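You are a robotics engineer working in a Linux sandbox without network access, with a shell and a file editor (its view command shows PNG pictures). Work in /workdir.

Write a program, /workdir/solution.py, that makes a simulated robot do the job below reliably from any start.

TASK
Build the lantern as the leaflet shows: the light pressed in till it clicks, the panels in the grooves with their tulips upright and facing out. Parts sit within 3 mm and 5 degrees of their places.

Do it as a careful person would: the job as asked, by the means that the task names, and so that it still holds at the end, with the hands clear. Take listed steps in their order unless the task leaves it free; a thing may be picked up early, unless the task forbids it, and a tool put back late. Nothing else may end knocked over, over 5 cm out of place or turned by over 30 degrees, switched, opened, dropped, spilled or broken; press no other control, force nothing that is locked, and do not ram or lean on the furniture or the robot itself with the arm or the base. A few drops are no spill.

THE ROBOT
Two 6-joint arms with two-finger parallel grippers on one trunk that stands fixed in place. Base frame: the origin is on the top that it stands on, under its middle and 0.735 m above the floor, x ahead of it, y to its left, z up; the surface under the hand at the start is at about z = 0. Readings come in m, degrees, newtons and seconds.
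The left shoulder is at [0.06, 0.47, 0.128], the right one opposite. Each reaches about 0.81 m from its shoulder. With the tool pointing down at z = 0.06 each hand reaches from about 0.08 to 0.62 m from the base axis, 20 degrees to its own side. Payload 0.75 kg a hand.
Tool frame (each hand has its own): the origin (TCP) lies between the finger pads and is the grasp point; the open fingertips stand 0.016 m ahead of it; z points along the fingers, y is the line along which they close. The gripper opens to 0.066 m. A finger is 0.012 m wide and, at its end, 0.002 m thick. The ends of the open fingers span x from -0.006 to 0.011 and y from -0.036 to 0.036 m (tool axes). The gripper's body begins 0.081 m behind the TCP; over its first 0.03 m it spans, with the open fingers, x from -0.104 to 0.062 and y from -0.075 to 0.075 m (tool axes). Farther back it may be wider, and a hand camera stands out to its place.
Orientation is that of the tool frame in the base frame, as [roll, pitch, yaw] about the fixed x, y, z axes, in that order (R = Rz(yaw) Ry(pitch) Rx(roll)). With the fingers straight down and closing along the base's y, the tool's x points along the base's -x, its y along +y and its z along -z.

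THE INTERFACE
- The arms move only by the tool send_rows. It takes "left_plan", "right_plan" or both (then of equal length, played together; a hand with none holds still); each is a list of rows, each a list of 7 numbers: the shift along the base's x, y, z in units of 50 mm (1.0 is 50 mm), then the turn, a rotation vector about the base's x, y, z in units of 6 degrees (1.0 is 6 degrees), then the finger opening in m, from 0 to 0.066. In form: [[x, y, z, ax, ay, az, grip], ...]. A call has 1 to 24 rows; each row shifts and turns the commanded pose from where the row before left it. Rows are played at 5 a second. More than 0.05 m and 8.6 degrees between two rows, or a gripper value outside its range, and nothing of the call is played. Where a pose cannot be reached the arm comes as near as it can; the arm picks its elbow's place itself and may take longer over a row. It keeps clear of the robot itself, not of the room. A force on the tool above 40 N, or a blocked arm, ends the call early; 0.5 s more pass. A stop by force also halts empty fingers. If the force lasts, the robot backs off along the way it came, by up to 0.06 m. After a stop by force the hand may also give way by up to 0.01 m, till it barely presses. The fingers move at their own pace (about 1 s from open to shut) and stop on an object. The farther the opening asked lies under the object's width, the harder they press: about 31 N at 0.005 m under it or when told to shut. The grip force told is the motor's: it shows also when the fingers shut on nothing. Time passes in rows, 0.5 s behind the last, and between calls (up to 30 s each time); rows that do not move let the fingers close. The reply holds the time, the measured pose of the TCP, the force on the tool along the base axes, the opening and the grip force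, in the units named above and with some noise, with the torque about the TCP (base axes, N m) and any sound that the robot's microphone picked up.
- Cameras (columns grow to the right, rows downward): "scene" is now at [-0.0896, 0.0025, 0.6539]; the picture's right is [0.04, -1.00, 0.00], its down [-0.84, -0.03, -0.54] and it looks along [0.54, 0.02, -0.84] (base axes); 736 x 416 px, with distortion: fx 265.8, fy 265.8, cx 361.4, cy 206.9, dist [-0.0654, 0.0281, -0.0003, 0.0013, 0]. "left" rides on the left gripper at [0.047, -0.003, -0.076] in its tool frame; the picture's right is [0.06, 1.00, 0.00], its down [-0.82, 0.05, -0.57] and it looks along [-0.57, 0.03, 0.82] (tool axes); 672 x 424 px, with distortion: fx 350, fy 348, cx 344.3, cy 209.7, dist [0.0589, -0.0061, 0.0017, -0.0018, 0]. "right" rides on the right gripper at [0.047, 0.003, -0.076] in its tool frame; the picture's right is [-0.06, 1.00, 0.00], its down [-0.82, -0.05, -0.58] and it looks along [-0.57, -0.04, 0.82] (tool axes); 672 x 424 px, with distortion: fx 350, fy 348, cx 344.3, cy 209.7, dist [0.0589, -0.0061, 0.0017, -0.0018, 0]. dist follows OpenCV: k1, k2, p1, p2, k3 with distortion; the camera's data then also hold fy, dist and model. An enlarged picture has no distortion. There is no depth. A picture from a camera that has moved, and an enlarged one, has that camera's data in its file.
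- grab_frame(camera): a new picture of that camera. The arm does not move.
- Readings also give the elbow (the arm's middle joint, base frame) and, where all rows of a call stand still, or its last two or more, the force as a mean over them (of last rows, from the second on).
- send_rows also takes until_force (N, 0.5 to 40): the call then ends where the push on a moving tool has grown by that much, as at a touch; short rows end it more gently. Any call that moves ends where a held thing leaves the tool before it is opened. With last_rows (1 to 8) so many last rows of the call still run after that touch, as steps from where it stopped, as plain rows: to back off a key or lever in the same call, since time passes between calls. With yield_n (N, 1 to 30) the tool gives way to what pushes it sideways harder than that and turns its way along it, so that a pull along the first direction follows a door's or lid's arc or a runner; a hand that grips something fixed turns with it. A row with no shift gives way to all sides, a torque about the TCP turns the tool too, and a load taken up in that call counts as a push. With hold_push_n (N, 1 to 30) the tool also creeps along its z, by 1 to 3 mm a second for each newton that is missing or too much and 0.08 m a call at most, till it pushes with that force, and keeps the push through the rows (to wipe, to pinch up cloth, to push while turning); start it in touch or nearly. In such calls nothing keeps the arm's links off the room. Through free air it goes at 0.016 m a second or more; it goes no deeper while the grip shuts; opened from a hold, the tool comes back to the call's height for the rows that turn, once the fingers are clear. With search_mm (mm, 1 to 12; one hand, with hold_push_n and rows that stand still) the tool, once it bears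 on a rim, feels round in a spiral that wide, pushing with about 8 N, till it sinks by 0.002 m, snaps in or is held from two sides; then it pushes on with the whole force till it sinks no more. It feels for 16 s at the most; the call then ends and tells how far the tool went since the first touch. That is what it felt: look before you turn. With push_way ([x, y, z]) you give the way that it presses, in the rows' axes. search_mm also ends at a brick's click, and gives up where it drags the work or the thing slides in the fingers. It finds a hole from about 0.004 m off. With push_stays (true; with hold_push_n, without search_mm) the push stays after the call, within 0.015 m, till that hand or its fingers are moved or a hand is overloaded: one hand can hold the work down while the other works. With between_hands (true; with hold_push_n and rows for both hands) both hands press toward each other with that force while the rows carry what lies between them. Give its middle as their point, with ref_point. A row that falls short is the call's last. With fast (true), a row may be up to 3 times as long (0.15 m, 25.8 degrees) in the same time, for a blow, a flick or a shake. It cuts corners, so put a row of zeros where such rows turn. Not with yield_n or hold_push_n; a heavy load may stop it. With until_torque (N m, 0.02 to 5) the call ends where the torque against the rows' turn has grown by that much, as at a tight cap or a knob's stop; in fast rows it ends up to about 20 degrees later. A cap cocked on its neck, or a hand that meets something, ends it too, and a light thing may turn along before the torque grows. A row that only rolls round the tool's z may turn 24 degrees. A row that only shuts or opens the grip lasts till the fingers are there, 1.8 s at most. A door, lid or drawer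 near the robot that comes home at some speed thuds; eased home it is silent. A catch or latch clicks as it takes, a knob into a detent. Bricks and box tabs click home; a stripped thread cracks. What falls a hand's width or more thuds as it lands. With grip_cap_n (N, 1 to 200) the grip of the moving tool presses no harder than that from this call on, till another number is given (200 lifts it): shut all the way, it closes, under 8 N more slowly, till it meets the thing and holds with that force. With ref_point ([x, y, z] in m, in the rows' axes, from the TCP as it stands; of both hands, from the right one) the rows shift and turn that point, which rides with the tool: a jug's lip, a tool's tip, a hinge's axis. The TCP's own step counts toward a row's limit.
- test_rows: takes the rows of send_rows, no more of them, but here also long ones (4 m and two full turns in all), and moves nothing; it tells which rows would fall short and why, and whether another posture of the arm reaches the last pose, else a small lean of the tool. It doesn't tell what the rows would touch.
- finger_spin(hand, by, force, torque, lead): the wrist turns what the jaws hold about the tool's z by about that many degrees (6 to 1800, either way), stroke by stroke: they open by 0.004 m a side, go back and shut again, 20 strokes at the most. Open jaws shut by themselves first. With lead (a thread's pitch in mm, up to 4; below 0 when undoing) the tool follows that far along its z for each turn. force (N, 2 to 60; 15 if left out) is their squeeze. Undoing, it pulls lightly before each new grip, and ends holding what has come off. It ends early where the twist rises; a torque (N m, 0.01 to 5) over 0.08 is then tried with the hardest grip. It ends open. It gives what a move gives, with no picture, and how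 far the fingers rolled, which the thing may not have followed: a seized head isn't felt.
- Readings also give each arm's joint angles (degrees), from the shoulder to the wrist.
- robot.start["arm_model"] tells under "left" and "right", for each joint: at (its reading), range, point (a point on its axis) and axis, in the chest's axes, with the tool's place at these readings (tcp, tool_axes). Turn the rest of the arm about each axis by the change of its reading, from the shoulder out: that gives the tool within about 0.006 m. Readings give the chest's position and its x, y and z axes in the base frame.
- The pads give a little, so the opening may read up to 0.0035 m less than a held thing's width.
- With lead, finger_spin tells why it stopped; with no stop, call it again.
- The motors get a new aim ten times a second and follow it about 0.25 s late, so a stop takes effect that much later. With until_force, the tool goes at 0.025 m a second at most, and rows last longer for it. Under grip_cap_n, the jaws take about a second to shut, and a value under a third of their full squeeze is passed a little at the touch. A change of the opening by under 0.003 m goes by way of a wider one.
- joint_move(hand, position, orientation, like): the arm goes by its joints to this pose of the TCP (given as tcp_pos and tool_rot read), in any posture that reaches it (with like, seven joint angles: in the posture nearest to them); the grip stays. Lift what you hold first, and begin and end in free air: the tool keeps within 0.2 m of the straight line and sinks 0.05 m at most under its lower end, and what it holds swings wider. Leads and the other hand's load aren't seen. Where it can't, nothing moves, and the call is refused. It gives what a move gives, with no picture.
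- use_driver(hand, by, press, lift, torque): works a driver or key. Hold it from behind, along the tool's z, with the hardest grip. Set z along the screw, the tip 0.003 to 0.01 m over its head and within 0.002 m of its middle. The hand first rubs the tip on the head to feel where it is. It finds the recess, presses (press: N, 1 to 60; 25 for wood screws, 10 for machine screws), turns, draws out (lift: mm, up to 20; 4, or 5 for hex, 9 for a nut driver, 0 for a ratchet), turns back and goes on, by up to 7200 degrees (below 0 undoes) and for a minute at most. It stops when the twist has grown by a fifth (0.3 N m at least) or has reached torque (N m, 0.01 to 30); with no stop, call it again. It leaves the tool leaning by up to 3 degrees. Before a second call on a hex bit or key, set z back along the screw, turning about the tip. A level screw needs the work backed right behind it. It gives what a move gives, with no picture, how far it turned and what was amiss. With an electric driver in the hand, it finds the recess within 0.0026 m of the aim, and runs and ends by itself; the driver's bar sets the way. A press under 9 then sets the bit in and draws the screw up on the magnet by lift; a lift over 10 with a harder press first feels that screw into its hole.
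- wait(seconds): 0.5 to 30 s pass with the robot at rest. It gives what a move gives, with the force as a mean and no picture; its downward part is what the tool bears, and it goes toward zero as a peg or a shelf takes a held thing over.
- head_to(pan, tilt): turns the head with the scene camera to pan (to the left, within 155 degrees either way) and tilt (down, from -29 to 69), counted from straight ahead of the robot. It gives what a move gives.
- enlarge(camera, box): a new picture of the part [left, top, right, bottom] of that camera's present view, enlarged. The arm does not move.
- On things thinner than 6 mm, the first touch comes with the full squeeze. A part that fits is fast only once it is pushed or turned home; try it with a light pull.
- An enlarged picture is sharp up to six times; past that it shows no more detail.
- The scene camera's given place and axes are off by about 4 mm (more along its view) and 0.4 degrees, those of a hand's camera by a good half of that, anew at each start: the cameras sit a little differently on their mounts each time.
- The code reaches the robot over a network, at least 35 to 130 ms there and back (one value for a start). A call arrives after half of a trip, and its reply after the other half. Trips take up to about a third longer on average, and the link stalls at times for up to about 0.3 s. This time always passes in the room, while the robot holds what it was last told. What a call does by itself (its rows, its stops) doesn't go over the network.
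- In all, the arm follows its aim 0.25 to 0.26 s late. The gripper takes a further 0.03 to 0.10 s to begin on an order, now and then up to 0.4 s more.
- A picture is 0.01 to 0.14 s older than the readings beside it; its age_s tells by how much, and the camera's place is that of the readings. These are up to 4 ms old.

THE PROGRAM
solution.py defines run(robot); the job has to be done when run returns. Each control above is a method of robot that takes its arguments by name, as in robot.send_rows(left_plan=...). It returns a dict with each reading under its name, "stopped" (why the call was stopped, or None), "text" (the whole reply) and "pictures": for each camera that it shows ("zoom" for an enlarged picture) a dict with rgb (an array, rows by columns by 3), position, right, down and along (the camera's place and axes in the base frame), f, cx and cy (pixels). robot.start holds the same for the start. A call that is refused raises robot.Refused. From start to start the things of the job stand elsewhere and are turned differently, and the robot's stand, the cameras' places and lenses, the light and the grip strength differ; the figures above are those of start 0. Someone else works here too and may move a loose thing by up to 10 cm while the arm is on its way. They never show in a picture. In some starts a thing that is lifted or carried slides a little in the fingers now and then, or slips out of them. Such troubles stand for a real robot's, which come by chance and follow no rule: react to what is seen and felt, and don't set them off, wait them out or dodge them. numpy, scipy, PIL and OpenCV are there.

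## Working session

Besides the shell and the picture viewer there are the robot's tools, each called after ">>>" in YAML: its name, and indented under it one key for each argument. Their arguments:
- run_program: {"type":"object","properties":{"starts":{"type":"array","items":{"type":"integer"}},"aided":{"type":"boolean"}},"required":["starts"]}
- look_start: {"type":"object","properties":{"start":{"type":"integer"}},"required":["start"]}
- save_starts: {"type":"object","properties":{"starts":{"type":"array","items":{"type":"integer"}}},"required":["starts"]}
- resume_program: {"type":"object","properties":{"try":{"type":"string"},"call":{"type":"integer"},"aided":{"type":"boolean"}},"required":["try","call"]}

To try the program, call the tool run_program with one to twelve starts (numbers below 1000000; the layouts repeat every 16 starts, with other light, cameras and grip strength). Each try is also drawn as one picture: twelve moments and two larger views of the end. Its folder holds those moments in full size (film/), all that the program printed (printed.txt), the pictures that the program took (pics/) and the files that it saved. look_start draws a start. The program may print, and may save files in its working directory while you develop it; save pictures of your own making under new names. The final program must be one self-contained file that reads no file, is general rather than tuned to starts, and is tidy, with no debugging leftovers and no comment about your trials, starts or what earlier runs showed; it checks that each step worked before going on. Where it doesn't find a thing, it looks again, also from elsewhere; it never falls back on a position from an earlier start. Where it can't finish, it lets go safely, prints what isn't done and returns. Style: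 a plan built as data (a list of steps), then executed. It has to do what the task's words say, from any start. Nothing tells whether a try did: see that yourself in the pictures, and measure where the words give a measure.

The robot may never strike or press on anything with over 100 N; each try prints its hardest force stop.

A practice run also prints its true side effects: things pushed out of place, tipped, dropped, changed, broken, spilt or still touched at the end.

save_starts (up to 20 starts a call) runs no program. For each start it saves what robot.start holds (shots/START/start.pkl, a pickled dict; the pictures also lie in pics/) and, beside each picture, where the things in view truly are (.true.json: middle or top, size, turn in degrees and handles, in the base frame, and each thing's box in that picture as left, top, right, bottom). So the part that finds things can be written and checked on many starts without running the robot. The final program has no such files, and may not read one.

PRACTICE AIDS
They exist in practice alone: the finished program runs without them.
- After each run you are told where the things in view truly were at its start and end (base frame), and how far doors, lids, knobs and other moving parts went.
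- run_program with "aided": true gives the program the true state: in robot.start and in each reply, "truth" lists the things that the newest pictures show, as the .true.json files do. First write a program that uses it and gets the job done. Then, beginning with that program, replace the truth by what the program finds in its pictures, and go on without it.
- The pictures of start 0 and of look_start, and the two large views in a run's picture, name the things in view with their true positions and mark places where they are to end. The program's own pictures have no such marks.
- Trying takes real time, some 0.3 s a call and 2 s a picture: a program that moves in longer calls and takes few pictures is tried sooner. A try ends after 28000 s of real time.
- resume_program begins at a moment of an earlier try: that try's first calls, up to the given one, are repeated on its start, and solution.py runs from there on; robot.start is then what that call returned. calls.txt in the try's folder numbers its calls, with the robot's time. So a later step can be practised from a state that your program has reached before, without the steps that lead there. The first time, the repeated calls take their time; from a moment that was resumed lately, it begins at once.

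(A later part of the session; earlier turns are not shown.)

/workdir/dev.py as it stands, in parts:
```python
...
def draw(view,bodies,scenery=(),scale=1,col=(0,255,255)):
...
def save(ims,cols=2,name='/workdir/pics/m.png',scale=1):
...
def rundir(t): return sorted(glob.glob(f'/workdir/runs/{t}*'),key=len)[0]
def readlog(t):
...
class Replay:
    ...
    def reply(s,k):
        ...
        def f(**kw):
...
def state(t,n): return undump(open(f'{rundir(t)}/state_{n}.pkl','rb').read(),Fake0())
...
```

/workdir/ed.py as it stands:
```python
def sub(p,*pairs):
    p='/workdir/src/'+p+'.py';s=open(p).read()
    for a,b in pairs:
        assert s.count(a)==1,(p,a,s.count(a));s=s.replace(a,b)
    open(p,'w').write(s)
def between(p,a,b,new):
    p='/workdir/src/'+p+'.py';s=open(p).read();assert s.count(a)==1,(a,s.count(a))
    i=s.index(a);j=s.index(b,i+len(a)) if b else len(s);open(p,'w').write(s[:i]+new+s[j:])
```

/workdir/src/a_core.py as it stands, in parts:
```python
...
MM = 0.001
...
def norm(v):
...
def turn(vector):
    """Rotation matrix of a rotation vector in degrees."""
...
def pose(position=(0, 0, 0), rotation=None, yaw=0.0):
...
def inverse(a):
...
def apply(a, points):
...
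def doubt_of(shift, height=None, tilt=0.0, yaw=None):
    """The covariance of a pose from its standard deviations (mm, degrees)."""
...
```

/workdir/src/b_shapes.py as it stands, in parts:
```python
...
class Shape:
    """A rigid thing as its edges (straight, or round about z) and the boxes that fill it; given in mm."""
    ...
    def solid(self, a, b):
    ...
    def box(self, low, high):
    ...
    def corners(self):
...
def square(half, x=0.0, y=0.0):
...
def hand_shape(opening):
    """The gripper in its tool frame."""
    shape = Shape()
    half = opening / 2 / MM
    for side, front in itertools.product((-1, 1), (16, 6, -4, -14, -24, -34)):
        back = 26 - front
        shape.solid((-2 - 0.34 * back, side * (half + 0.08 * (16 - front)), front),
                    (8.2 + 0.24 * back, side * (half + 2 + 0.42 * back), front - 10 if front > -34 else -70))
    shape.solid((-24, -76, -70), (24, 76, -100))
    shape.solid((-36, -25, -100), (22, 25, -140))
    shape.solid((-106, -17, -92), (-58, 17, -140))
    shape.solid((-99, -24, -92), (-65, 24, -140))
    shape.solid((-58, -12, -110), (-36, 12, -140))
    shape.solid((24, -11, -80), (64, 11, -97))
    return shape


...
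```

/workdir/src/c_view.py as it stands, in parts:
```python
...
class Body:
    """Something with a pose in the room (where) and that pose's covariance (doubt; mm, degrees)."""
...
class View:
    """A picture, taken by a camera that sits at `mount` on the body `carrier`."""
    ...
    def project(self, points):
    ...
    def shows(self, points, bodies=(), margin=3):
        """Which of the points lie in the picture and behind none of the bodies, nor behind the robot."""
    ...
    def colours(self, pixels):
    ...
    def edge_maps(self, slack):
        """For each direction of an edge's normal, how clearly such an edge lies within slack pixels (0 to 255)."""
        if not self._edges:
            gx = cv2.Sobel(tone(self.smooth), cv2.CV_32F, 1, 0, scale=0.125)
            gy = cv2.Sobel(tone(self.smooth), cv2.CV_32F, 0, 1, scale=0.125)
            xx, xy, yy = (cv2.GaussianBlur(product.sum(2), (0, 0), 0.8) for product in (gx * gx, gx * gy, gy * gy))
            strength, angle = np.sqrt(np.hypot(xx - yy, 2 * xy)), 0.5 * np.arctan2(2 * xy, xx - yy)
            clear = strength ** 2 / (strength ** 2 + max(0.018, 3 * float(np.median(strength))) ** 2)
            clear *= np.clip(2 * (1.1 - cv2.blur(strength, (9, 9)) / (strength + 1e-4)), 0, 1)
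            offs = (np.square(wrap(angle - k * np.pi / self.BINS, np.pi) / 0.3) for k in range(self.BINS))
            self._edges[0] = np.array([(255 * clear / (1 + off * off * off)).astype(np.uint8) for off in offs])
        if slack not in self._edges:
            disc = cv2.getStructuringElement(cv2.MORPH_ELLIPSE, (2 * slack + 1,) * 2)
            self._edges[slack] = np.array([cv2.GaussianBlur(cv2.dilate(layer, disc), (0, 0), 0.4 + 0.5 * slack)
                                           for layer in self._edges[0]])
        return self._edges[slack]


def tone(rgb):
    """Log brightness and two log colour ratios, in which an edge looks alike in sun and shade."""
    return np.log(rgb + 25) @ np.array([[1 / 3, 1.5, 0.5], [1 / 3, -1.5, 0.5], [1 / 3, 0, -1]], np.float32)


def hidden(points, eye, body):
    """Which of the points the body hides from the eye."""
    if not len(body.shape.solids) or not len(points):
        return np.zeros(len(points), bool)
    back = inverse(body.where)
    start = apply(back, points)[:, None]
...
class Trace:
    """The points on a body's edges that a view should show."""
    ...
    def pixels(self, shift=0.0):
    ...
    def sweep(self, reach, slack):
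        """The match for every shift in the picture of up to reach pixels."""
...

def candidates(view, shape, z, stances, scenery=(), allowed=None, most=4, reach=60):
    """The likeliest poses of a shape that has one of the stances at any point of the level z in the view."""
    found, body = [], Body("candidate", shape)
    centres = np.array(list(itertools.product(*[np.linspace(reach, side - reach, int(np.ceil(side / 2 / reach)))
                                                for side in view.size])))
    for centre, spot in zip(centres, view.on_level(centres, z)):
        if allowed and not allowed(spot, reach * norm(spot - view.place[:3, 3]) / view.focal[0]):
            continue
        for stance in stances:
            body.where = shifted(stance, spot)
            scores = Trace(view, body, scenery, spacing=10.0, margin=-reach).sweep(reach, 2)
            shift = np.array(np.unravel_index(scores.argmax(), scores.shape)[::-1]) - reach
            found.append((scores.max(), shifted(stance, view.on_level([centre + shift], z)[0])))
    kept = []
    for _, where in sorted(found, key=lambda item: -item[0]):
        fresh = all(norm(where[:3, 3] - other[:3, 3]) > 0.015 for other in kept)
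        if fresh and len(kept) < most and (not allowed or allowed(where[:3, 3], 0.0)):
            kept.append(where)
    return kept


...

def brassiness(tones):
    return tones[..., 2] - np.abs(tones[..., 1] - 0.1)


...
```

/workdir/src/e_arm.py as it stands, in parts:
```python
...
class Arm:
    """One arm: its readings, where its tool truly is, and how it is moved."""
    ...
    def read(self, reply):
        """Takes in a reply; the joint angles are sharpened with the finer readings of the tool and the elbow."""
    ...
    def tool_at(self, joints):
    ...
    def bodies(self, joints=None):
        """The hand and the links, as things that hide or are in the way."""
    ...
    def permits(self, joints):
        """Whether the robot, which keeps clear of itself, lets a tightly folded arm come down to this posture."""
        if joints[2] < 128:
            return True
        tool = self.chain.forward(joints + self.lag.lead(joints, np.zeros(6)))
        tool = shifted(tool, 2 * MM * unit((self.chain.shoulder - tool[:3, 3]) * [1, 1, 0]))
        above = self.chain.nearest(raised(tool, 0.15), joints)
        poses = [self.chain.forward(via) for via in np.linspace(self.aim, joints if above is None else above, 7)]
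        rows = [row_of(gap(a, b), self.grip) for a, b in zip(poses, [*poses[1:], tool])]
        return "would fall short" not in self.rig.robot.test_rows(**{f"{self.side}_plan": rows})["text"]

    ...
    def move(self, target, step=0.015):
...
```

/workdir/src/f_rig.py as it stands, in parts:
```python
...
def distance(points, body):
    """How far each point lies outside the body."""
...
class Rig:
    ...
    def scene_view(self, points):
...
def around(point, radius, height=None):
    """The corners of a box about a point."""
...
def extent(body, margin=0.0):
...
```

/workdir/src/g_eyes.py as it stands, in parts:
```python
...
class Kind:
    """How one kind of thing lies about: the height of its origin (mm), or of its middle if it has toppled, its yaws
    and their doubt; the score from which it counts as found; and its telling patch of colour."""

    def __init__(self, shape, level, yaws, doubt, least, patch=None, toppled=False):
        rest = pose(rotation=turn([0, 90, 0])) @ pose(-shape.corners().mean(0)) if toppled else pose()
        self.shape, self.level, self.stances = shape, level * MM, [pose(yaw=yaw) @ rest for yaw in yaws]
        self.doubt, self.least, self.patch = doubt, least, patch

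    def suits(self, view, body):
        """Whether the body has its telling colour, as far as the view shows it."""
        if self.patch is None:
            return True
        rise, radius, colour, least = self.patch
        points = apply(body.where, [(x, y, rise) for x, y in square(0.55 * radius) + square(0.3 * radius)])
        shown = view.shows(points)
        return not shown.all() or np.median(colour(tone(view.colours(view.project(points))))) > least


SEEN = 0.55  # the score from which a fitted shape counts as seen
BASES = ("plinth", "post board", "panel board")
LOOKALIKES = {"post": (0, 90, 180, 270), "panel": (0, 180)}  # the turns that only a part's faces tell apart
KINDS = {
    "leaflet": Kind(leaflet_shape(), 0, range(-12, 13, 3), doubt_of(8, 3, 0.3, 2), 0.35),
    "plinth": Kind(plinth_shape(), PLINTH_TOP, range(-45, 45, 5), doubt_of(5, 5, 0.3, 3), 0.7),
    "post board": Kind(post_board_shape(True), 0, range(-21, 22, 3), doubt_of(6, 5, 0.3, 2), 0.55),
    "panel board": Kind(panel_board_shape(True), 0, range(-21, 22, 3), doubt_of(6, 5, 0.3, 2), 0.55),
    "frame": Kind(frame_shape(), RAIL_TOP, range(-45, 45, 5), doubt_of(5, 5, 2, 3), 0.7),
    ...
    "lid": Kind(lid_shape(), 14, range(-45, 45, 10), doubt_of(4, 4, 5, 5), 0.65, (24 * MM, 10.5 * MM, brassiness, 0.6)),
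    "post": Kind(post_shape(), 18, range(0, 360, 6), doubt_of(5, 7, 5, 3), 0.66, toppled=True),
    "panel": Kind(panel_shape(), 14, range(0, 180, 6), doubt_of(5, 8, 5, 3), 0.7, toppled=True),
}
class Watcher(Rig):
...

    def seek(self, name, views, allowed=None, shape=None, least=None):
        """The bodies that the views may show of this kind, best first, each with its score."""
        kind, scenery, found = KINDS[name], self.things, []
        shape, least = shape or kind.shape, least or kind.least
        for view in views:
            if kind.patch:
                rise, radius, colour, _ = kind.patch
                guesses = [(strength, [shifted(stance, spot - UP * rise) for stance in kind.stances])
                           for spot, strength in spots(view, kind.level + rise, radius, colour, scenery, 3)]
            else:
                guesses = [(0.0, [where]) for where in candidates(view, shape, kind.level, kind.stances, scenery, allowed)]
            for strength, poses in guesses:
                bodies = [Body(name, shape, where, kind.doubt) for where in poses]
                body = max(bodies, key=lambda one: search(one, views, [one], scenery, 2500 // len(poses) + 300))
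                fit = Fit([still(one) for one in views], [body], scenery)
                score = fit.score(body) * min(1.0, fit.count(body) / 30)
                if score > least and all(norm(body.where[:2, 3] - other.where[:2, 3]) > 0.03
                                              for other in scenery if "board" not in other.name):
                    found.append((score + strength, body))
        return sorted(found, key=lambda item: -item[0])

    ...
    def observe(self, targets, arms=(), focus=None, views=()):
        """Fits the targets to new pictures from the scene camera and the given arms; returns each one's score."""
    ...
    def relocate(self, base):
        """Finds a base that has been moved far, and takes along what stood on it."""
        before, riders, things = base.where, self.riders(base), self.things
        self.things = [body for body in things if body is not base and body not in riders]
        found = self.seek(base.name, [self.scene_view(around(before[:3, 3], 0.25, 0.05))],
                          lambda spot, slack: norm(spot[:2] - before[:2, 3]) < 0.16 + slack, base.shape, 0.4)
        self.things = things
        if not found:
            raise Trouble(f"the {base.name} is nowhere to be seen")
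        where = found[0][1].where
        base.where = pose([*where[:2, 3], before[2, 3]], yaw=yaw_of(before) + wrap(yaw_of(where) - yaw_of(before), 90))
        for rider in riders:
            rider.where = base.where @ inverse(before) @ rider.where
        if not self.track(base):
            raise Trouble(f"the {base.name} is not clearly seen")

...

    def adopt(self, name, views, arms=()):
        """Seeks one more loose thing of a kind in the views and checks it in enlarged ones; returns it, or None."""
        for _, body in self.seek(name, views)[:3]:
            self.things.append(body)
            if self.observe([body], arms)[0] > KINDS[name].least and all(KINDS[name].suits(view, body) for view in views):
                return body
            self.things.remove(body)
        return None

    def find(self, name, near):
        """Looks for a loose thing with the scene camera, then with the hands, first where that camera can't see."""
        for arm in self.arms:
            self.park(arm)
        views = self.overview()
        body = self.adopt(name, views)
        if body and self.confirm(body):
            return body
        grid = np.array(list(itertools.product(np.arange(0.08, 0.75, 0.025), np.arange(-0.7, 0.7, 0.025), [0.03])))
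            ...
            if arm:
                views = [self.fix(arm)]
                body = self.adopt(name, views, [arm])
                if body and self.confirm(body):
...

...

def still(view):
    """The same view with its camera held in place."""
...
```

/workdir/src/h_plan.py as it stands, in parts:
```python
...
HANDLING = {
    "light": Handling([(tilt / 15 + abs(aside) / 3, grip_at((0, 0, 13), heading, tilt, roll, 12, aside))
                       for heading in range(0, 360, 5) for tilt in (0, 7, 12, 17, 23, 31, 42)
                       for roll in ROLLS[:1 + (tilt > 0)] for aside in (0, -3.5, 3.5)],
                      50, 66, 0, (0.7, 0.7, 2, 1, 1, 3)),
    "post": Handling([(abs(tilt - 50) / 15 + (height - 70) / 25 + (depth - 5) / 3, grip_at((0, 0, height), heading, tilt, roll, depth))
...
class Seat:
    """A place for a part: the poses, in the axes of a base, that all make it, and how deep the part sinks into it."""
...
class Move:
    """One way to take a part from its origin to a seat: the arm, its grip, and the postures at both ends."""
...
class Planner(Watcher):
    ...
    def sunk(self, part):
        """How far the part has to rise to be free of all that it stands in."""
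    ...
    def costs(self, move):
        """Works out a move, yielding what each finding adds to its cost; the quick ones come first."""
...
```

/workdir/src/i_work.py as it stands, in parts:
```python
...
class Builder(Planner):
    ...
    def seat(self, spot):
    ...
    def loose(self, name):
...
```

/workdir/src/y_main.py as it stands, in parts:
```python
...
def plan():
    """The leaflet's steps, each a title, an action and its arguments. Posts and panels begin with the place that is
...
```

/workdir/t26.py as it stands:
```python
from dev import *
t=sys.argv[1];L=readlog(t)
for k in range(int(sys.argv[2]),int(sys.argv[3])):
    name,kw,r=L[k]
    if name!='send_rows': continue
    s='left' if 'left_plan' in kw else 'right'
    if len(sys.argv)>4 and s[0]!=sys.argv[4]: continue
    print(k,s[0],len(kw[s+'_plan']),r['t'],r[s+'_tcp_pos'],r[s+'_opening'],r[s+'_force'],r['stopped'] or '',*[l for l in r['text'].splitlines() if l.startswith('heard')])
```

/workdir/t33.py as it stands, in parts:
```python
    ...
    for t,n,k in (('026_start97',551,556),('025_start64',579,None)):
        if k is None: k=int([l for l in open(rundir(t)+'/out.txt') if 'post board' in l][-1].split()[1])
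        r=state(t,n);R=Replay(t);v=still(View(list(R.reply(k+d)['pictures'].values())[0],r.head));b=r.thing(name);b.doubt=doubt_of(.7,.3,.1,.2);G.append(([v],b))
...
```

```bash
cd /workdir && python3 t26.py 027_start1 88 100 r;  python3 t26.py 027_start1 146 164 r; python3 - <<'E'
import sys;sys.path.insert(0,'/workdir')
from dev import *
print(readlog('027_start1')[97][2]['text'][:330])
ims=[np.array(Image.open(f'runs/027_start2/o{k}.jpg')) for k in (141,142,147)]
save([ims[0],ims[1],ims[2][:424,:736],np.array(Image.open('runs/027_start1/o095.jpg'))[:424,:736]],2,scale=.7)
E
```

```text
90 r 24 158.4 [0.2862, -0.3723, 0.288] 0.0661 [3.2, 1.1, 2.6] 
91 r 24 163.9 [0.1457, -0.3381, 0.0867] 0.0661 [1.5, 1.0, 1.7] 
92 r 5 165.5 [0.1437, -0.3427, 0.075] 0.0661 [2.2, 2.4, 0.0] 
96 r 5 169.0 [0.1427, -0.344, 0.0588] 0.0661 [2.7, 0.7, 1.3] 
97 r 7 170.5 [0.1496, -0.3415, 0.0489] 0.0661 [1.8, -4.3, 26.1] 
98 r 9 172.9 [0.1399, -0.3447, 0.081] 0.0661 [1.4, 1.8, -2.6] 
99 r 24 178.7 [0.2991, -0.4164, 0.3137] 0.0661 [-3.4, 0.0, -5.2] 
149 r 24 257.1 [0.1811, -0.3051, 0.1854] 0.0661 [1.6, 1.0, 3.5] 
150 r 16 261.0 [0.1491, -0.3441, 0.0748] 0.0661 [2.9, 2.8, 1.0] 
154 r 5 264.5 [0.148, -0.3473, 0.0588] 0.0661 [2.0, 1.5, -0.4] 
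155 r 7 266.5 [0.1475, -0.3559, 0.0356] 0.0661 [3.4, 3.3, -0.6] 
156 r 2 267.9 [0.1471, -0.3558, 0.0355] 0.0481 [2.4, 1.5, -0.2] 
157 r 9 270.4 [0.1456, -0.3586, 0.0631] 0.0481 [-0.8, -2.7, -2.6] 
160 r 7 273.4 [0.1449, -0.3589, 0.0859] 0.0481 [-1.1, 1.0, -2.7] 
161 r 24 280.6 [0.2027, -0.1521, 0.1901] 0.0481 [-2.1, -5.9, -2.5] 
162 r 19 285.1 [0.2132, -0.023, 0.1005] 0.0481 [-2.3, -5.6, -1.7] 
t: 170.5
left_tcp_pos: [0.3131, 0.4486, 0.3698]
left_tool_rot: [179.7, 12.0, 175.5]
left_force: [-0.3, 0.0, -0.3]
left_torque: [0.03, 0.0, -0.01]
left_opening: 0.0661
left_gripper_force: 0.0
left_joint angles: [5.2, -21.6, 0.0, 84.5, -0.4, 105.0, 0.5]
left_elbow: [0.0049, 0.475, 0.429]
right_tcp_pos: [0.1496, -0.3415, 0.0489]
ri
```

View /workdir/pics/m.png

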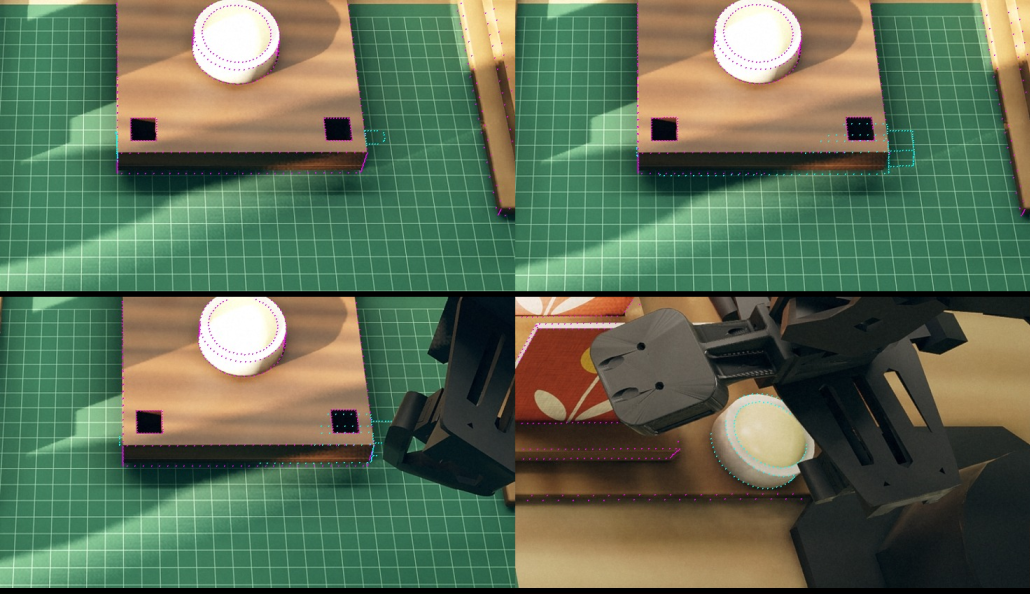

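```bash
cd /workdir && cat > t34.py <<'E'
from dev import *
t='027_start1';L=readlog(t);print([l for l in L[97][2]['text'].splitlines() if 'reach' in l]);print([ (k,L[k][2]['text'][:90]) for k in range(60,90) if L[k][0]=='test_rows'][-3:],sum(l[0]=='test_rows' for l in L[:90]))
rig=state(t,97);arm=rig.arms[1];m=rig.move
def rep(q):
    tool=arm.tool_at(q);sk=hand_shape(.066).skin;o=[]
    for b in rig.things+rig.fixtures:
        d=distance(apply(tool,sk),b)
        if b.name=='panel':
            loc=apply(inverse(tool)@b.where,b.shape.skin);e=distance(loc,Body('',hand_shape(.066),pose()))
            if e.min()<.02:o.append(('panel*',round(e.min()/MM,1),(loc[e.argmin()]/MM).round()))
        if d.min()<.02:o.append((b.name,round(d.min()/MM,1),(sk[d.argmin()]/MM).round()))
    print(q.round(1),(tool[:3,3]/MM).round(),*[' '.join(map(str,x)) for x in o],sep=' | ')
rep(m.start)
for k in (92,96,97):
    arm.read(L[k][2]);rep(arm.joints)
for k in (150,154,155):
    arm.read(L[k][2]);rep(arm.joints)
E
python3 t34.py
```

```text
["right hand out of reach, approached as far as the arm can: row 4 (row 4: the arm would meet the robot's body; short by 0.005 m and 0.0 degrees)"]
[(87, "right hand would fall short: row 7 (row 7: the arm would meet the robot's body; short by 0"), (88, "right hand would fall short: row 7 (row 7: the arm would meet the robot's body; short by 0"), (89, 'every row is in reach')] 44
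[ 63.8 -19.9 151.6  -7.6  58.3 -32.6] | [ 148. -350.   35.] | panel board 9.3 [ -5. -39.  16.] | light 5.5 [  3. -33.   6.] | panel* 4.0 [-35. -29. -99.] | panel 4.1 [ -36.  -25. -100.] | foot 11.8 [11. 39. 16.]
[ 64.9 -24.9 145.9  -6.7  69.  -33.2] | [ 147. -342.   75.] | panel* 8.2 [-32. -31. -71.] | panel 8.8 [-24. -35. -70.]
[ 65.3 -23.  148.2  -7.1  64.7 -32.2] | [ 146. -344.   59.] | light 14.2 [ -5. -33.  16.] | panel* 6.1 [-30. -33. -86.] | panel 7.3 [-24. -35. -90.]
[ 63.9 -22.3 149.7  -8.   60.  -32. ] | [ 153. -341.   49.] | light 4.4 [11. 33. 16.] | panel* 5.5 [-31. -25. -95.] | panel 4.6 [ -36.  -25. -100.] | panel* 16.8 [-25. -92. -66.] | panel 16.4 [-24. -76. -70.]
[ 63.6 -20.4 143.4  -7.2  71.9 155.6] | [ 152. -342.   74.] | panel* 4.5 [ 56.  16. -84.] | panel 4.2 [ 64.  11. -80.] | panel* 11.4 [ 30.  86. -76.] | panel 12.0 [ 24.  76. -70.]
[ 63.6 -18.4 145.6  -7.5  68.1 156.6] | [ 151. -345.   58.] | light 13.6 [  3. -33.  16.] | panel* 3.5 [ 28.  17. -92.] | panel 4.0 [ 64.  11. -80.] | panel* 11.3 [ 28.  86. -92.] | panel 11.4 [ 24.  76. -90.]
[ 62.6 -16.  149.3  -8.2  61.9 156.4] | [ 150. -354.   35.] | panel board 7.1 [11. 33. 16.] | light 8.1 [-5. 33.  6.] | panel* 4.2 [ 54.  15. -84.] | panel 3.8 [ 64.  11. -80.] | panel* 14.5 [  33.   86. -105.] | panel 14.4 [  24.   76. -100.] | foot 15.2 [-106.  -17.  -92.] | foot 15.2 [-106.  -17.  -92.]
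```

```bash
cd /workdir && cat > t35.py <<'E'
from dev import *
t='027_start1';L=readlog(t);rig=state(t,97);arm=rig.arms[1]
for k in (96,97,98): print(L[k][2]['right_force'],L[k][2]['right_torque'])
R=Replay(t);arm.read(L[92][2]);ims=[]
v=View(R.reply(93)['pictures']['zoom'],rig.head)
def boxes(sh):
    s=Shape()
    for a,b in sh.solids[12:]: s.box(a/MM,b/MM)
    return s
pan=[b for b in rig.things if b.name=='panel'][0]
ims.append(draw(v,[Body('h',boxes(hand_shape(.066)),arm.tool),pan]))
arm.read(L[150][2]);v=View(R.reply(151)['pictures']['zoom'],rig.head);ims.append(draw(v,[Body('h',boxes(hand_shape(.066)),arm.tool),pan]))
print(apply(pan.where,[[0,-.049,.128],[0,.049,.128]]))
save(ims,2)
E
python3 t35.py
```

```text
[2.7, 0.7, 1.3] [-0.06, 0.08, 0.0]
[1.8, -4.3, 26.1] [1.49, -0.24, -0.14]
[1.4, 1.8, -2.6] [0.03, -0.03, 0.06]
[[ 0.17 -0.29  0.14]
 [ 0.17 -0.19  0.14]]
```

View /workdir/pics/m.png

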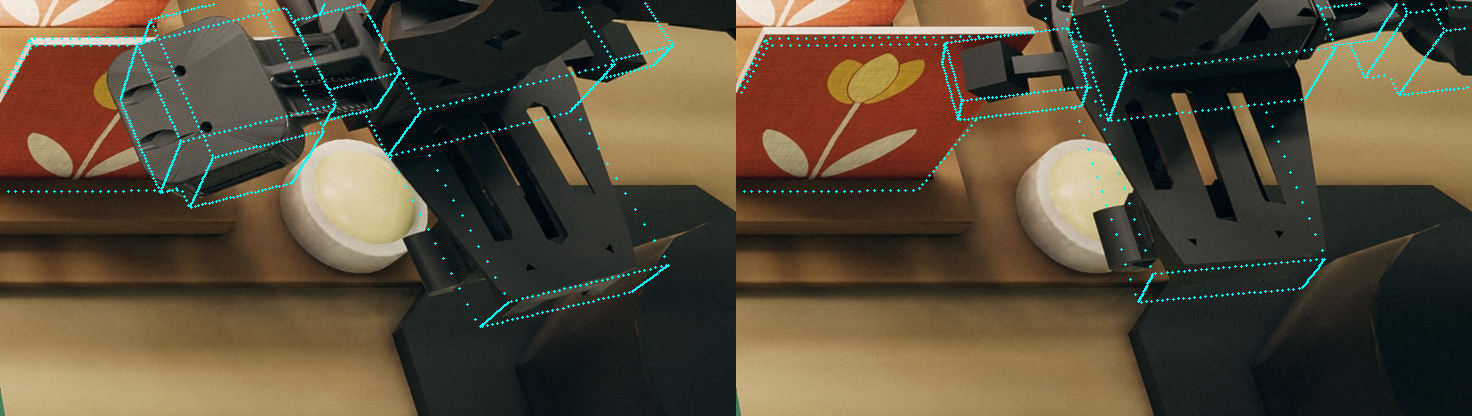

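```bash
cd /workdir && cat > /tmp/e.py <<'E'
from ed import *
sub('b_shapes',('''    shape.solid((-36, -25, -100), (22, 25, -140))
    shape.solid((-106, -17, -92), (-58, 17, -140))
    shape.solid((-99, -24, -92), (-65, 24, -140))
    shape.solid((-58, -12, -110), (-36, 12, -140))
''','''    shape.solid((-45, -32, -88), (22, 32, -140))
    shape.solid((-99, -26, -90), (-45, 26, -140))
    shape.solid((-106, -17, -92), (-99, 17, -140))
'''))
sub('g_eyes',('''                if score > least and all(norm(body.where[:2, 3] - other.where[:2, 3]) > 0.03
                                              for other in scenery if "board" not in other.name):
''','''                if score > least and not self.overlaps(body):
'''),
('''    def seek(self,''','''    def overlaps(self, body):
        """Whether much of the body would lie within other things, or in the very place of its like."""
        skin = apply(body.where, body.shape.skin)
        inside = [distance(skin, other) < (5 if other.name == body.name else -1) * MM
                  for other in self.things if other is not body]
        return bool(inside) and np.any(inside, axis=0).mean() > 0.3

    def seek(self,'''),
('''            if self.observe([body], arms)[0] > KINDS[name].least and all(KINDS[name].suits(view, body) for view in views):
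''','''            if (self.observe([body], arms)[0] > KINDS[name].least and not self.overlaps(body)
                    and all(KINDS[name].suits(view, body) for view in views)):
'''))
E
PYTHONPATH=. python3 /tmp/e.py; cat > t36.py <<'E'
from dev import *
import collections
Arm.permits=lambda s,q:True
for t in sys.argv[1:]:
    n=max(int(f.split('_')[-1][:-4]) for f in glob.glob(rundir(t)+'/state_*'));rig=state(t,n);p=rig.loose('post')[0]
    print(t,n,(p.where[:3,3]/MM).round(),p.where[:3,2],p.where[:3,0],rig.overlaps(p))
    st=plan()[6];seat=rig.seat(st[4]);origin=Seat(Body('t',where=pose()),[p.where],rig.sunk(p));C=collections.Counter()
    for arm in rig.arms:
        for c,g in HANDLING['post'].grips:
            m=Move(c,p,origin,seat,arm,g);k=0
            for k,x in enumerate(rig.costs(m)):
                if x==np.inf:break
            else:k='ok'
            C[arm.side[0],k]+=1
    print(dict(C))
E
python3 t36.py 027_start2 027_start3 027_start4
```

```text
027_start2 355 [ 256. -142.   19.] [ 0.04  0.99 -0.15] [0.05 0.15 0.99] True
{('l', 0): 350, ('l', 4): 226, ('r', 0): 489, ('r', 4): 87}
027_start3 378 [600. 579.  45.] [ 0.96  0.27 -0.05] [-0.05 -0.01 -1.  ] False
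{('l', 0): 576, ('r', 0): 576}
027_start4 426 [443. 986.  29.] [ 0.54  0.84 -0.09] [-0.05 -0.07 -1.  ] False
{('l', 0): 576, ('r', 0): 576}
```

```bash
cd /workdir && cat > t37.py <<'E'
from dev import *
ims=[]
for t in sys.argv[1:]:
    R=Replay(t);n=int([l for l in open(R.d+'/out.txt') if 'TROUBLE' in l][0].split()[1]);rig=state(t,n);part=rig.move.part;rig.things.remove(part);near=rig.move.origin.places[0][:3,3]
    k=next(k for k in range(n,len(R.L)) if R.L[k][0]==R.L[k+1][0]=='enlarge' and R.L[k][1]['camera']=='scene' and R.L[k][1]['box'][2]-R.L[k][1]['box'][0]>330)
    for a in rig.arms:a.load=None;a.read(R.L[k-1][2]) if 'left_force' in R.L[k-1][2] else setattr(a,'joints',Arm.PARKED)
    vs=[View(R.reply(j)['pictures']['zoom'],rig.head,blockers=[b for a in rig.arms for b in a.bodies()]) for j in (k,k+1)]
    t0=time.time();f=rig.seek('post',vs,lambda s,sl:norm(s[:2]-near[:2])<.3+sl,least=.5)
    print(t,k,'%.0fs'%(time.time()-t0),[(round(s,2),(apply(b.where,[0,0,.064])/MM).round().tolist()) for s,b in f[:6]])
    ims.append(draw(vs[0],[b for s,b in f[:1]]))
save(ims,2)
E
python3 t37.py 027_start2 027_start3 027_start4
```

```text
027_start2 139 6s [(0.71, [304.0, 193.0, 40.0]), (0.54, [287.0, 82.0, 19.0])]Traceback (most recent call last):
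  File "/workdir/t37.py", line 5, in <module>
    k=next(k for k in range(n,len(R.L)) if R.L[k][0]==R.L[k+1][0]=='enlarge' and R.L[k][1]['camera']=='scene' and R.L[k][1]['box'][2]-R.L[k][1]['box'][0]>330)
  File "/workdir/t37.py", line 5, in <genexpr>
    k=next(k for k in range(n,len(R.L)) if R.L[k][0]==R.L[k+1][0]=='enlarge' and R.L[k][1]['camera']=='scene' and R.L[k][1]['box'][2]-R.L[k][1]['box'][0]>330)
                                                      ~~~^^^^^
IndexError: list index out of range
```

View /workdir/pics/m.png

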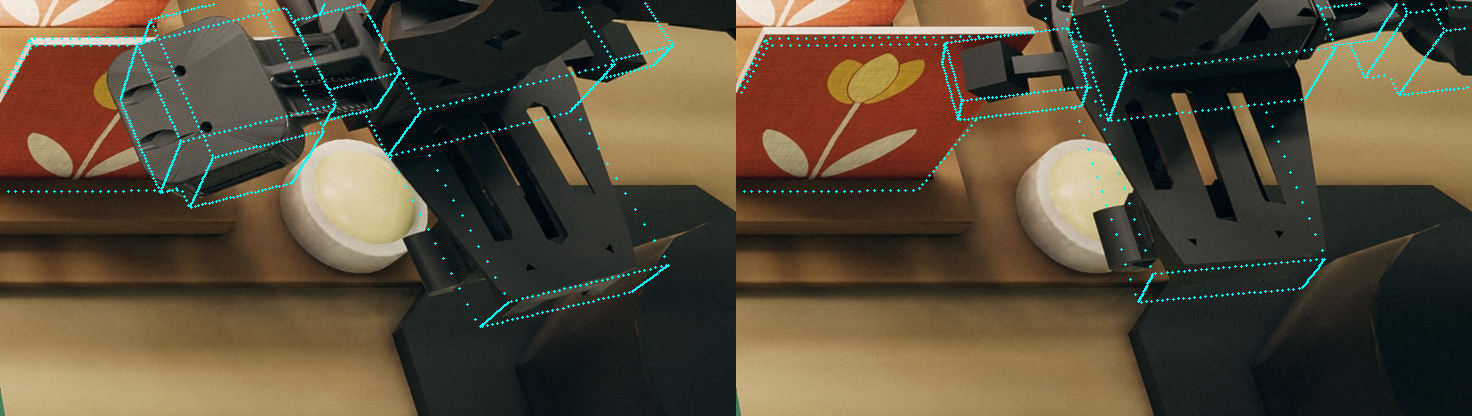

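```bash
cd /workdir && python3 - <<'E'
s=open('t37.py').read()
s=s.replace("R.L[k][0]==R.L[k+1][0]=='enlarge' and R.L[k][1]['camera']=='scene' and R.L[k][1]['box'][2]-R.L[k][1]['box'][0]>330)","all(R.L[j][1].get('camera')=='scene' and np.diff(R.L[j][1].get('box',[0,0,700])[0:3:2])>300 for j in (k,k+1)))").replace("R.reply(j)['pictures']['zoom']","list(R.reply(j)['pictures'].values())[0]")
open('t37.py','w').write(s)
E
python3 t37.py 027_start2 027_start3 027_start4
```

```text
027_start2 139 7s [(0.71, [304.0, 193.0, 40.0]), (0.54, [287.0, 82.0, 19.0])]
027_start3 178 7s [(0.85, [144.0, -97.0, 28.0]), (0.52, [292.0, 82.0, 15.0])]
027_start4 302 8s [(0.84, [470.0, -25.0, -3.0]), (0.7, [304.0, -13.0, 39.0]), (0.62, [409.0, -20.0, 28.0]), (0.58, [311.0, -14.0, 32.0])]
```

View /workdir/pics/m.png

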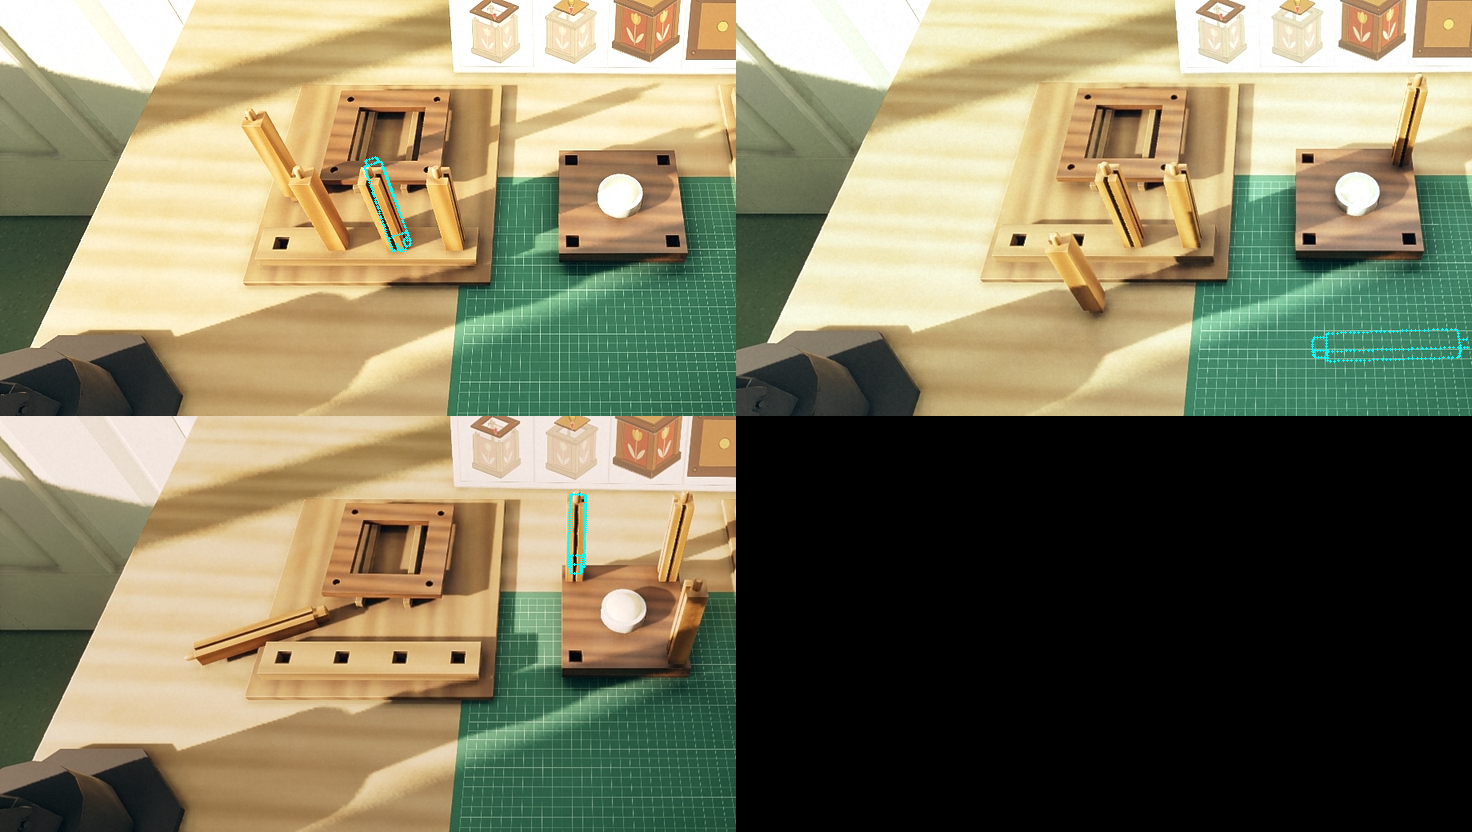

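```bash
cd /workdir && cat > /tmp/e.py <<'E'
from ed import *
sub('c_view',('''        return self._edges[slack]

''','''        return self._edges[slack]

    def without(self, bodies):
        """The same view, for a search that skips the edges on the bodies and on the green mat."""
        skipped = cv2.erode(np.uint8(tone(self.smooth)[..., 1] < -0.08), np.ones((5, 5)))
        for body in bodies:
            hull = cv2.convexHull(self.project(extent(body, 2 * MM)).astype(np.int32))
            cv2.fillConvexPoly(skipped, hull, 1)
        rest = copy.copy(self)
        rest._edges = {0: self.edge_maps(0) * (1 - skipped)}
        return rest

'''),
('''            scores = Trace(view, body, scenery, spacing=10.0, margin=-reach).sweep(reach, 2)
''','''            scores = Trace(view, body, spacing=10.0, margin=-reach).sweep(reach, 2)
'''),('stances, scenery=(), allowed=None','stances, allowed=None'))
sub('g_eyes',('''    """How one kind of thing lies about: the height of its origin (mm), or of its middle if it has toppled, its yaws
    and their doubt; the score from which it counts as found; and its telling patch of colour."""

    def __init__(self, shape, level, yaws, doubt, least, patch=None, toppled=False):
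        rest = pose(rotation=turn([0, 90, 0])) @ pose(-shape.corners().mean(0)) if toppled else pose()
        self.shape, self.level, self.stances = shape, level * MM, [pose(yaw=yaw) @ rest for yaw in yaws]
        self.doubt, self.least, self.patch = doubt, least, patch
''','''    """How one kind of thing lies about: the height of its origin (mm), its yaws, and their doubt; the score from
    which it counts as found; its telling patch of colour; and the yaws in which it may lie toppled."""

    def __init__(self, shape, level, yaws, doubt, least, patch=None, toppled=()):
        lying = pose(rotation=turn([0, 90, 0])) @ pose(-shape.corners().mean(0))
        self.stances = [pose(yaw=yaw) for yaw in yaws] + [pose(yaw=yaw) @ lying for yaw in toppled]
        self.shape, self.level, self.doubt, self.least, self.patch = shape, level * MM, doubt, least, patch
'''),
('18, range(0, 360, 6), doubt_of(5, 7, 5, 3), 0.66, toppled=True','20, range(-45, 45, 15), doubt_of(6, 9, 4, 5), 0.7, toppled=range(0, 360, 6)'),
('14, range(0, 180, 6), doubt_of(5, 8, 5, 3), 0.7, toppled=True','12, range(-15, 16, 5), doubt_of(5, 8, 5, 3), 0.7, toppled=range(0, 180, 6)'),
('''                guesses = [(0.0, [where]) for where in candidates(view, shape, kind.level, kind.stances, scenery, allowed)]
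''','''                rest = view.without(one for one in scenery if one.name in HANDLING) if name in HANDLING else view
                guesses = [(0.0, [where]) for where in candidates(rest, shape, kind.level, kind.stances, allowed)]
'''),
('def adopt(self, name, views, arms=()):','def adopt(self, name, views, arms=(), allowed=None):'),
('self.seek(name, views)[:3]','self.seek(name, views, allowed)[:3]'),
('''        body = self.adopt(name, views)
''','''        body = self.adopt(name, views, allowed=close_to(near, 0.3))
'''),('self.adopt(name, views, [arm])','self.adopt(name, views, [arm], close_to(near, 0.4))'),
('''        found = self.seek(base.name, [self.scene_view(around(before[:3, 3], 0.25, 0.05))],
                          lambda spot, slack: norm(spot[:2] - before[:2, 3]) < 0.16 + slack, base.shape, 0.4)
''','''        view = self.scene_view(around(before[:3, 3], 0.25, 0.05))
        found = self.seek(base.name, [view], close_to(before[:3, 3], 0.16), base.shape, 0.4)
'''),
('''def still(view):''','''def close_to(point, radius):
    """A test of whether a spot lies, give or take some slack, within the radius of the point."""
    return lambda spot, slack: norm(spot[:2] - point[:2]) < radius + slack


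def still(view):'''))
E
PYTHONPATH=. python3 /tmp/e.py; python3 t37.py 027_start2 027_start3 027_start4
```

```text
027_start2 139 4s [(0.77, [142.0, 117.0, 16.0]), (0.74, [288.0, 84.0, 16.0]), (0.72, [318.0, 83.0, 24.0])]
027_start3 178 6s [(0.76, [294.0, 83.0, 10.0]), (0.64, [288.0, -11.0, 75.0]), (0.63, [289.0, -11.0, 76.0]), (0.51, [309.0, -12.0, 27.0])]
027_start4 302 6s [(0.86, [434.0, 61.0, 12.0]), (0.8, [436.0, 61.0, 15.0])]
```

```bash
cd /workdir && cat > /tmp/e.py <<'E'
from ed import *
between('c_view','    def without(self, bodies):','def tone(','''    def without(self, bodies):
        """The same view, for a search that skips the mat's grid, the bodies' edges and the faces of tall ones."""
        skipped = cv2.erode(np.uint8(tone(self.smooth)[..., 1] < -0.08), np.ones((5, 5)))
        for body in bodies:
            outline = Trace(self, body, spacing=2.0).pixels().round().astype(np.int32)
            for pixel in outline:
                cv2.circle(skipped, pixel.tolist(), 4, 1, -1)
            if len(outline) and np.ptp(body.shape.corners()[:, 2]) > 0.1:
                cv2.fillConvexPoly(skipped, cv2.convexHull(outline), 1)
        rest = copy.copy(self)
        rest._edges = {0: self.edge_maps(0) * (1 - skipped)}
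        return rest


''')
sub('g_eyes',('view.without(one for one in scenery if one.name in HANDLING)','view.without(scenery)'),
('[(0.0, [where]) for where in candidates(','[(match, [where]) for match, where in candidates('))
sub('c_view',('''    for _, where in sorted(found''','''    for match, where in sorted(found'''),('for other in kept)','for _, other in kept)'),('kept.append(where)','kept.append((match, where))'),
('The likeliest poses of a shape that has','The best matches, with their poses, of a shape that has'))
E
PYTHONPATH=. python3 /tmp/e.py; python3 t37.py 027_start2 027_start3 027_start4
```

```text
027_start2 139 5s [(np.float32(1.3), [136.0, 115.0, 29.0]), (np.float32(1.29), [395.0, 346.0, 7.0]), (np.float32(1.16), [169.0, 121.0, -8.0])]
027_start3 178 5s [(np.float32(1.31), [139.0, 113.0, 31.0]), (np.float32(1.21), [428.0, 84.0, 19.0]), (np.float32(0.97), [288.0, -11.0, 75.0]), (np.float32(0.92), [311.0, -11.0, 25.0])]
027_start4 302 6s [(np.float32(1.37), [298.0, 345.0, 15.0]), (np.float32(1.28), [145.0, 112.0, 29.0]), (np.float32(1.19), [294.0, 337.0, 16.0]), (np.float32(1.18), [299.0, 342.0, 0.0]), (np.float32(1.06), [313.0, 6.0, 25.0]), (np.float32(1.03), [296.0, -13.0, 85.0])]
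```

```bash
cd /workdir && cat > /tmp/e.py <<'E'
from ed import *
between('g_eyes','    def suits(self','SEEN = 0.55','''    def suits(self, view, body):
        """Whether the body has its telling colour, or at least not the mat's, as far as the view shows it."""
        if self.patch is None:
            low, high = body.shape.solids.transpose(1, 0, 2)
            inside = apply(body.where, np.vstack([low + share * (high - low) for share in (0.3, 0.5, 0.7)]))
            return green(tone(view.colours(view.project(inside)))).mean() < 0.2
        rise, radius, colour, least = self.patch
        points = apply(body.where, [(x, y, rise) for x, y in square(0.55 * radius) + square(0.3 * radius)])
        return not view.shows(points).all() or np.median(colour(tone(view.colours(view.project(points))))) > least


''')
sub('c_view',('np.uint8(tone(self.smooth)[..., 1] < -0.08)','np.uint8(green(tone(self.smooth)))'),
('def brassiness(','''def green(tones):
    return tones[..., 1] < -0.08


def brassiness('''),('allowed=None, most=4, reach=60','allowed=None, reach=60, most=4'))
sub('g_eyes',('''                guesses = [(match, [where]) for match, where in candidates(rest, shape, kind.level, kind.stances, allowed)]
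''','''                care = (20, 10) if name in LOOKALIKES else ()
                guesses = [(match, [where]) for match, where in candidates(rest, shape, kind.level, kind.stances, allowed, *care)]
'''),
('''        for _, body in self.seek(name, views, allowed)[:3]:
''','''        kind = KINDS[name]
        for body in [one for _, one in self.seek(name, views, allowed) if kind.patch or kind.suits(views[0], one)][:3]:
'''))
E
PYTHONPATH=. python3 /tmp/e.py; sed -i 's/round(s,2),/round(float(s),2),bool(KINDS["post"].suits(vs[0],b)),/' t37.py; python3 t37.py 027_start2 027_start3 027_start4
```

```text
027_start2 139 22s [(1.37, True, [109.0, 115.0, 28.0]), (1.36, True, [390.0, 343.0, 15.0]), (1.33, True, [384.0, 339.0, 26.0]), (1.32, True, [135.0, 117.0, 14.0]), (1.28, True, [410.0, 357.0, -4.0]), (1.28, True, [389.0, 342.0, 16.0])]
027_start3 178 23s [(1.38, True, [102.0, 115.0, 23.0]), (1.34, True, [136.0, 114.0, 27.0]), (1.31, True, [431.0, 64.0, 14.0]), (1.28, True, [196.0, 211.0, 79.0]), (1.22, True, [252.0, -11.0, 97.0]), (1.22, True, [431.0, 84.0, 17.0])]
027_start4 302 30s [(1.36, True, [432.0, 60.0, 20.0]), (1.35, True, [111.0, 112.0, 28.0]), (1.35, True, [302.0, 348.0, 9.0]), (1.33, True, [139.0, 112.0, 28.0]), (1.31, True, [306.0, 335.0, 10.0]), (1.27, True, [365.0, -14.0, -29.0])]
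```

```bash
cd /workdir && cat > /tmp/e.py <<'E'
from ed import *
between('g_eyes','    def suits(self','SEEN = 0.55','''    def suits(self, view, body):
        """Whether the body has its telling colour, as far as the view shows it."""
        if self.patch is None:
            return True
        rise, radius, colour, least = self.patch
        points = apply(body.where, [(x, y, rise) for x, y in square(0.55 * radius) + square(0.3 * radius)])
        return not view.shows(points).all() or np.median(colour(tone(view.colours(view.project(points))))) > least


''')
between('c_view','    def without(self, bodies):','def tone(','''    def since(self, earlier, bodies):
        """The same view with only those edges that an earlier one from there lacks, and that lie on none of the bodies."""
        news = copy.copy(self)
        news._edges = {0: np.uint8(self.edge_maps(0) * (1 - earlier.edge_maps(1) / 255) ** 2)}
        for body, layer in itertools.product(bodies, news._edges[0]):
            cv2.fillConvexPoly(layer, cv2.convexHull(self.project(extent(body, 2 * MM)).astype(np.int32)), 0)
        return news


''')
sub('c_view',('''def green(tones):
    return tones[..., 1] < -0.08


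''',''),('''    for match, where in sorted(found''','''    for _, where in sorted(found'''),('for _, other in kept)','for other in kept)'),('kept.append((match, where))','kept.append(where)'),
('The best matches, with their poses, of a shape that has','The likeliest poses of a shape that has'),
('Trace(view, body, spacing=10.0','Trace(view, body, scenery, spacing=10.0'),('stances, allowed=None','stances, scenery=(), allowed=None'))
between('g_eyes','                rest = view.without(','            for strength, poses in','''                reach = 20 if name in LOOKALIKES else 60
                guesses = [(0.0, [where]) for where in candidates(view, shape, kind.level, kind.stances, scenery, allowed, reach)]
''')
sub('g_eyes',('''        kind = KINDS[name]
        for body in [one for _, one in self.seek(name, views, allowed) if kind.patch or kind.suits(views[0], one)][:3]:
''','''        for _, body in self.seek(name, views, allowed)[:3]:
'''))
E
PYTHONPATH=. python3 /tmp/e.py; python3 - <<'E'
s=open('/workdir/t37.py').read()
s=s.replace("    t0=time","""    k0=next(k for k in range(1,30) if all(R.L[j][1].get('camera')=='scene' for j in (k,k+1)))
    vs=[v.since(View(list(R.reply(j)['pictures'].values())[0],rig.head),[b for b in rig.things if b.name in HANDLING]) for v,j in zip(vs,(k0,k0+1))];print([R.L[j][1].get('box') for j in (k0,k0+1,k,k+1)])
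    t0=time""").replace('bool(KINDS["post"].suits(vs[0],b)),','')
open('/workdir/t37.py','w').write(s)
E
python3 t37.py 027_start2 027_start3 027_start4
```

```text
[[112, 129, 443, 316], [362, 129, 694, 316], [112, 130, 443, 317], [362, 130, 693, 317]]
027_start2 139 33s [(0.89, [400.0, 349.0, 14.0]), (0.85, [385.0, 339.0, 29.0]), (0.83, [404.0, 353.0, 4.0]), (0.68, [369.0, 338.0, 28.0])]
[[133, 136, 436, 306], [362, 136, 664, 306], [132, 133, 435, 305], [361, 133, 665, 305]]
027_start3 178 35s [(0.91, [144.0, -29.0, 25.0]), (0.89, [146.0, 18.0, 26.0]), (0.85, [141.0, -39.0, 40.0]), (0.81, [153.0, 26.0, 19.0]), (0.75, [224.0, 9.0, 84.0]), (0.75, [195.0, 211.0, 74.0])]
[[85, 122, 451, 328], [362, 122, 727, 328], [87, 124, 451, 329], [362, 124, 726, 329]]
027_start4 302 38s [(0.85, [120.0, -42.0, 25.0]), (0.83, [109.0, -100.0, 22.0]), (0.83, [119.0, -100.0, 18.0]), (0.82, [302.0, 348.0, 9.0]), (0.79, [306.0, 335.0, 10.0]), (0.74, [299.0, 336.0, 9.0])]
```

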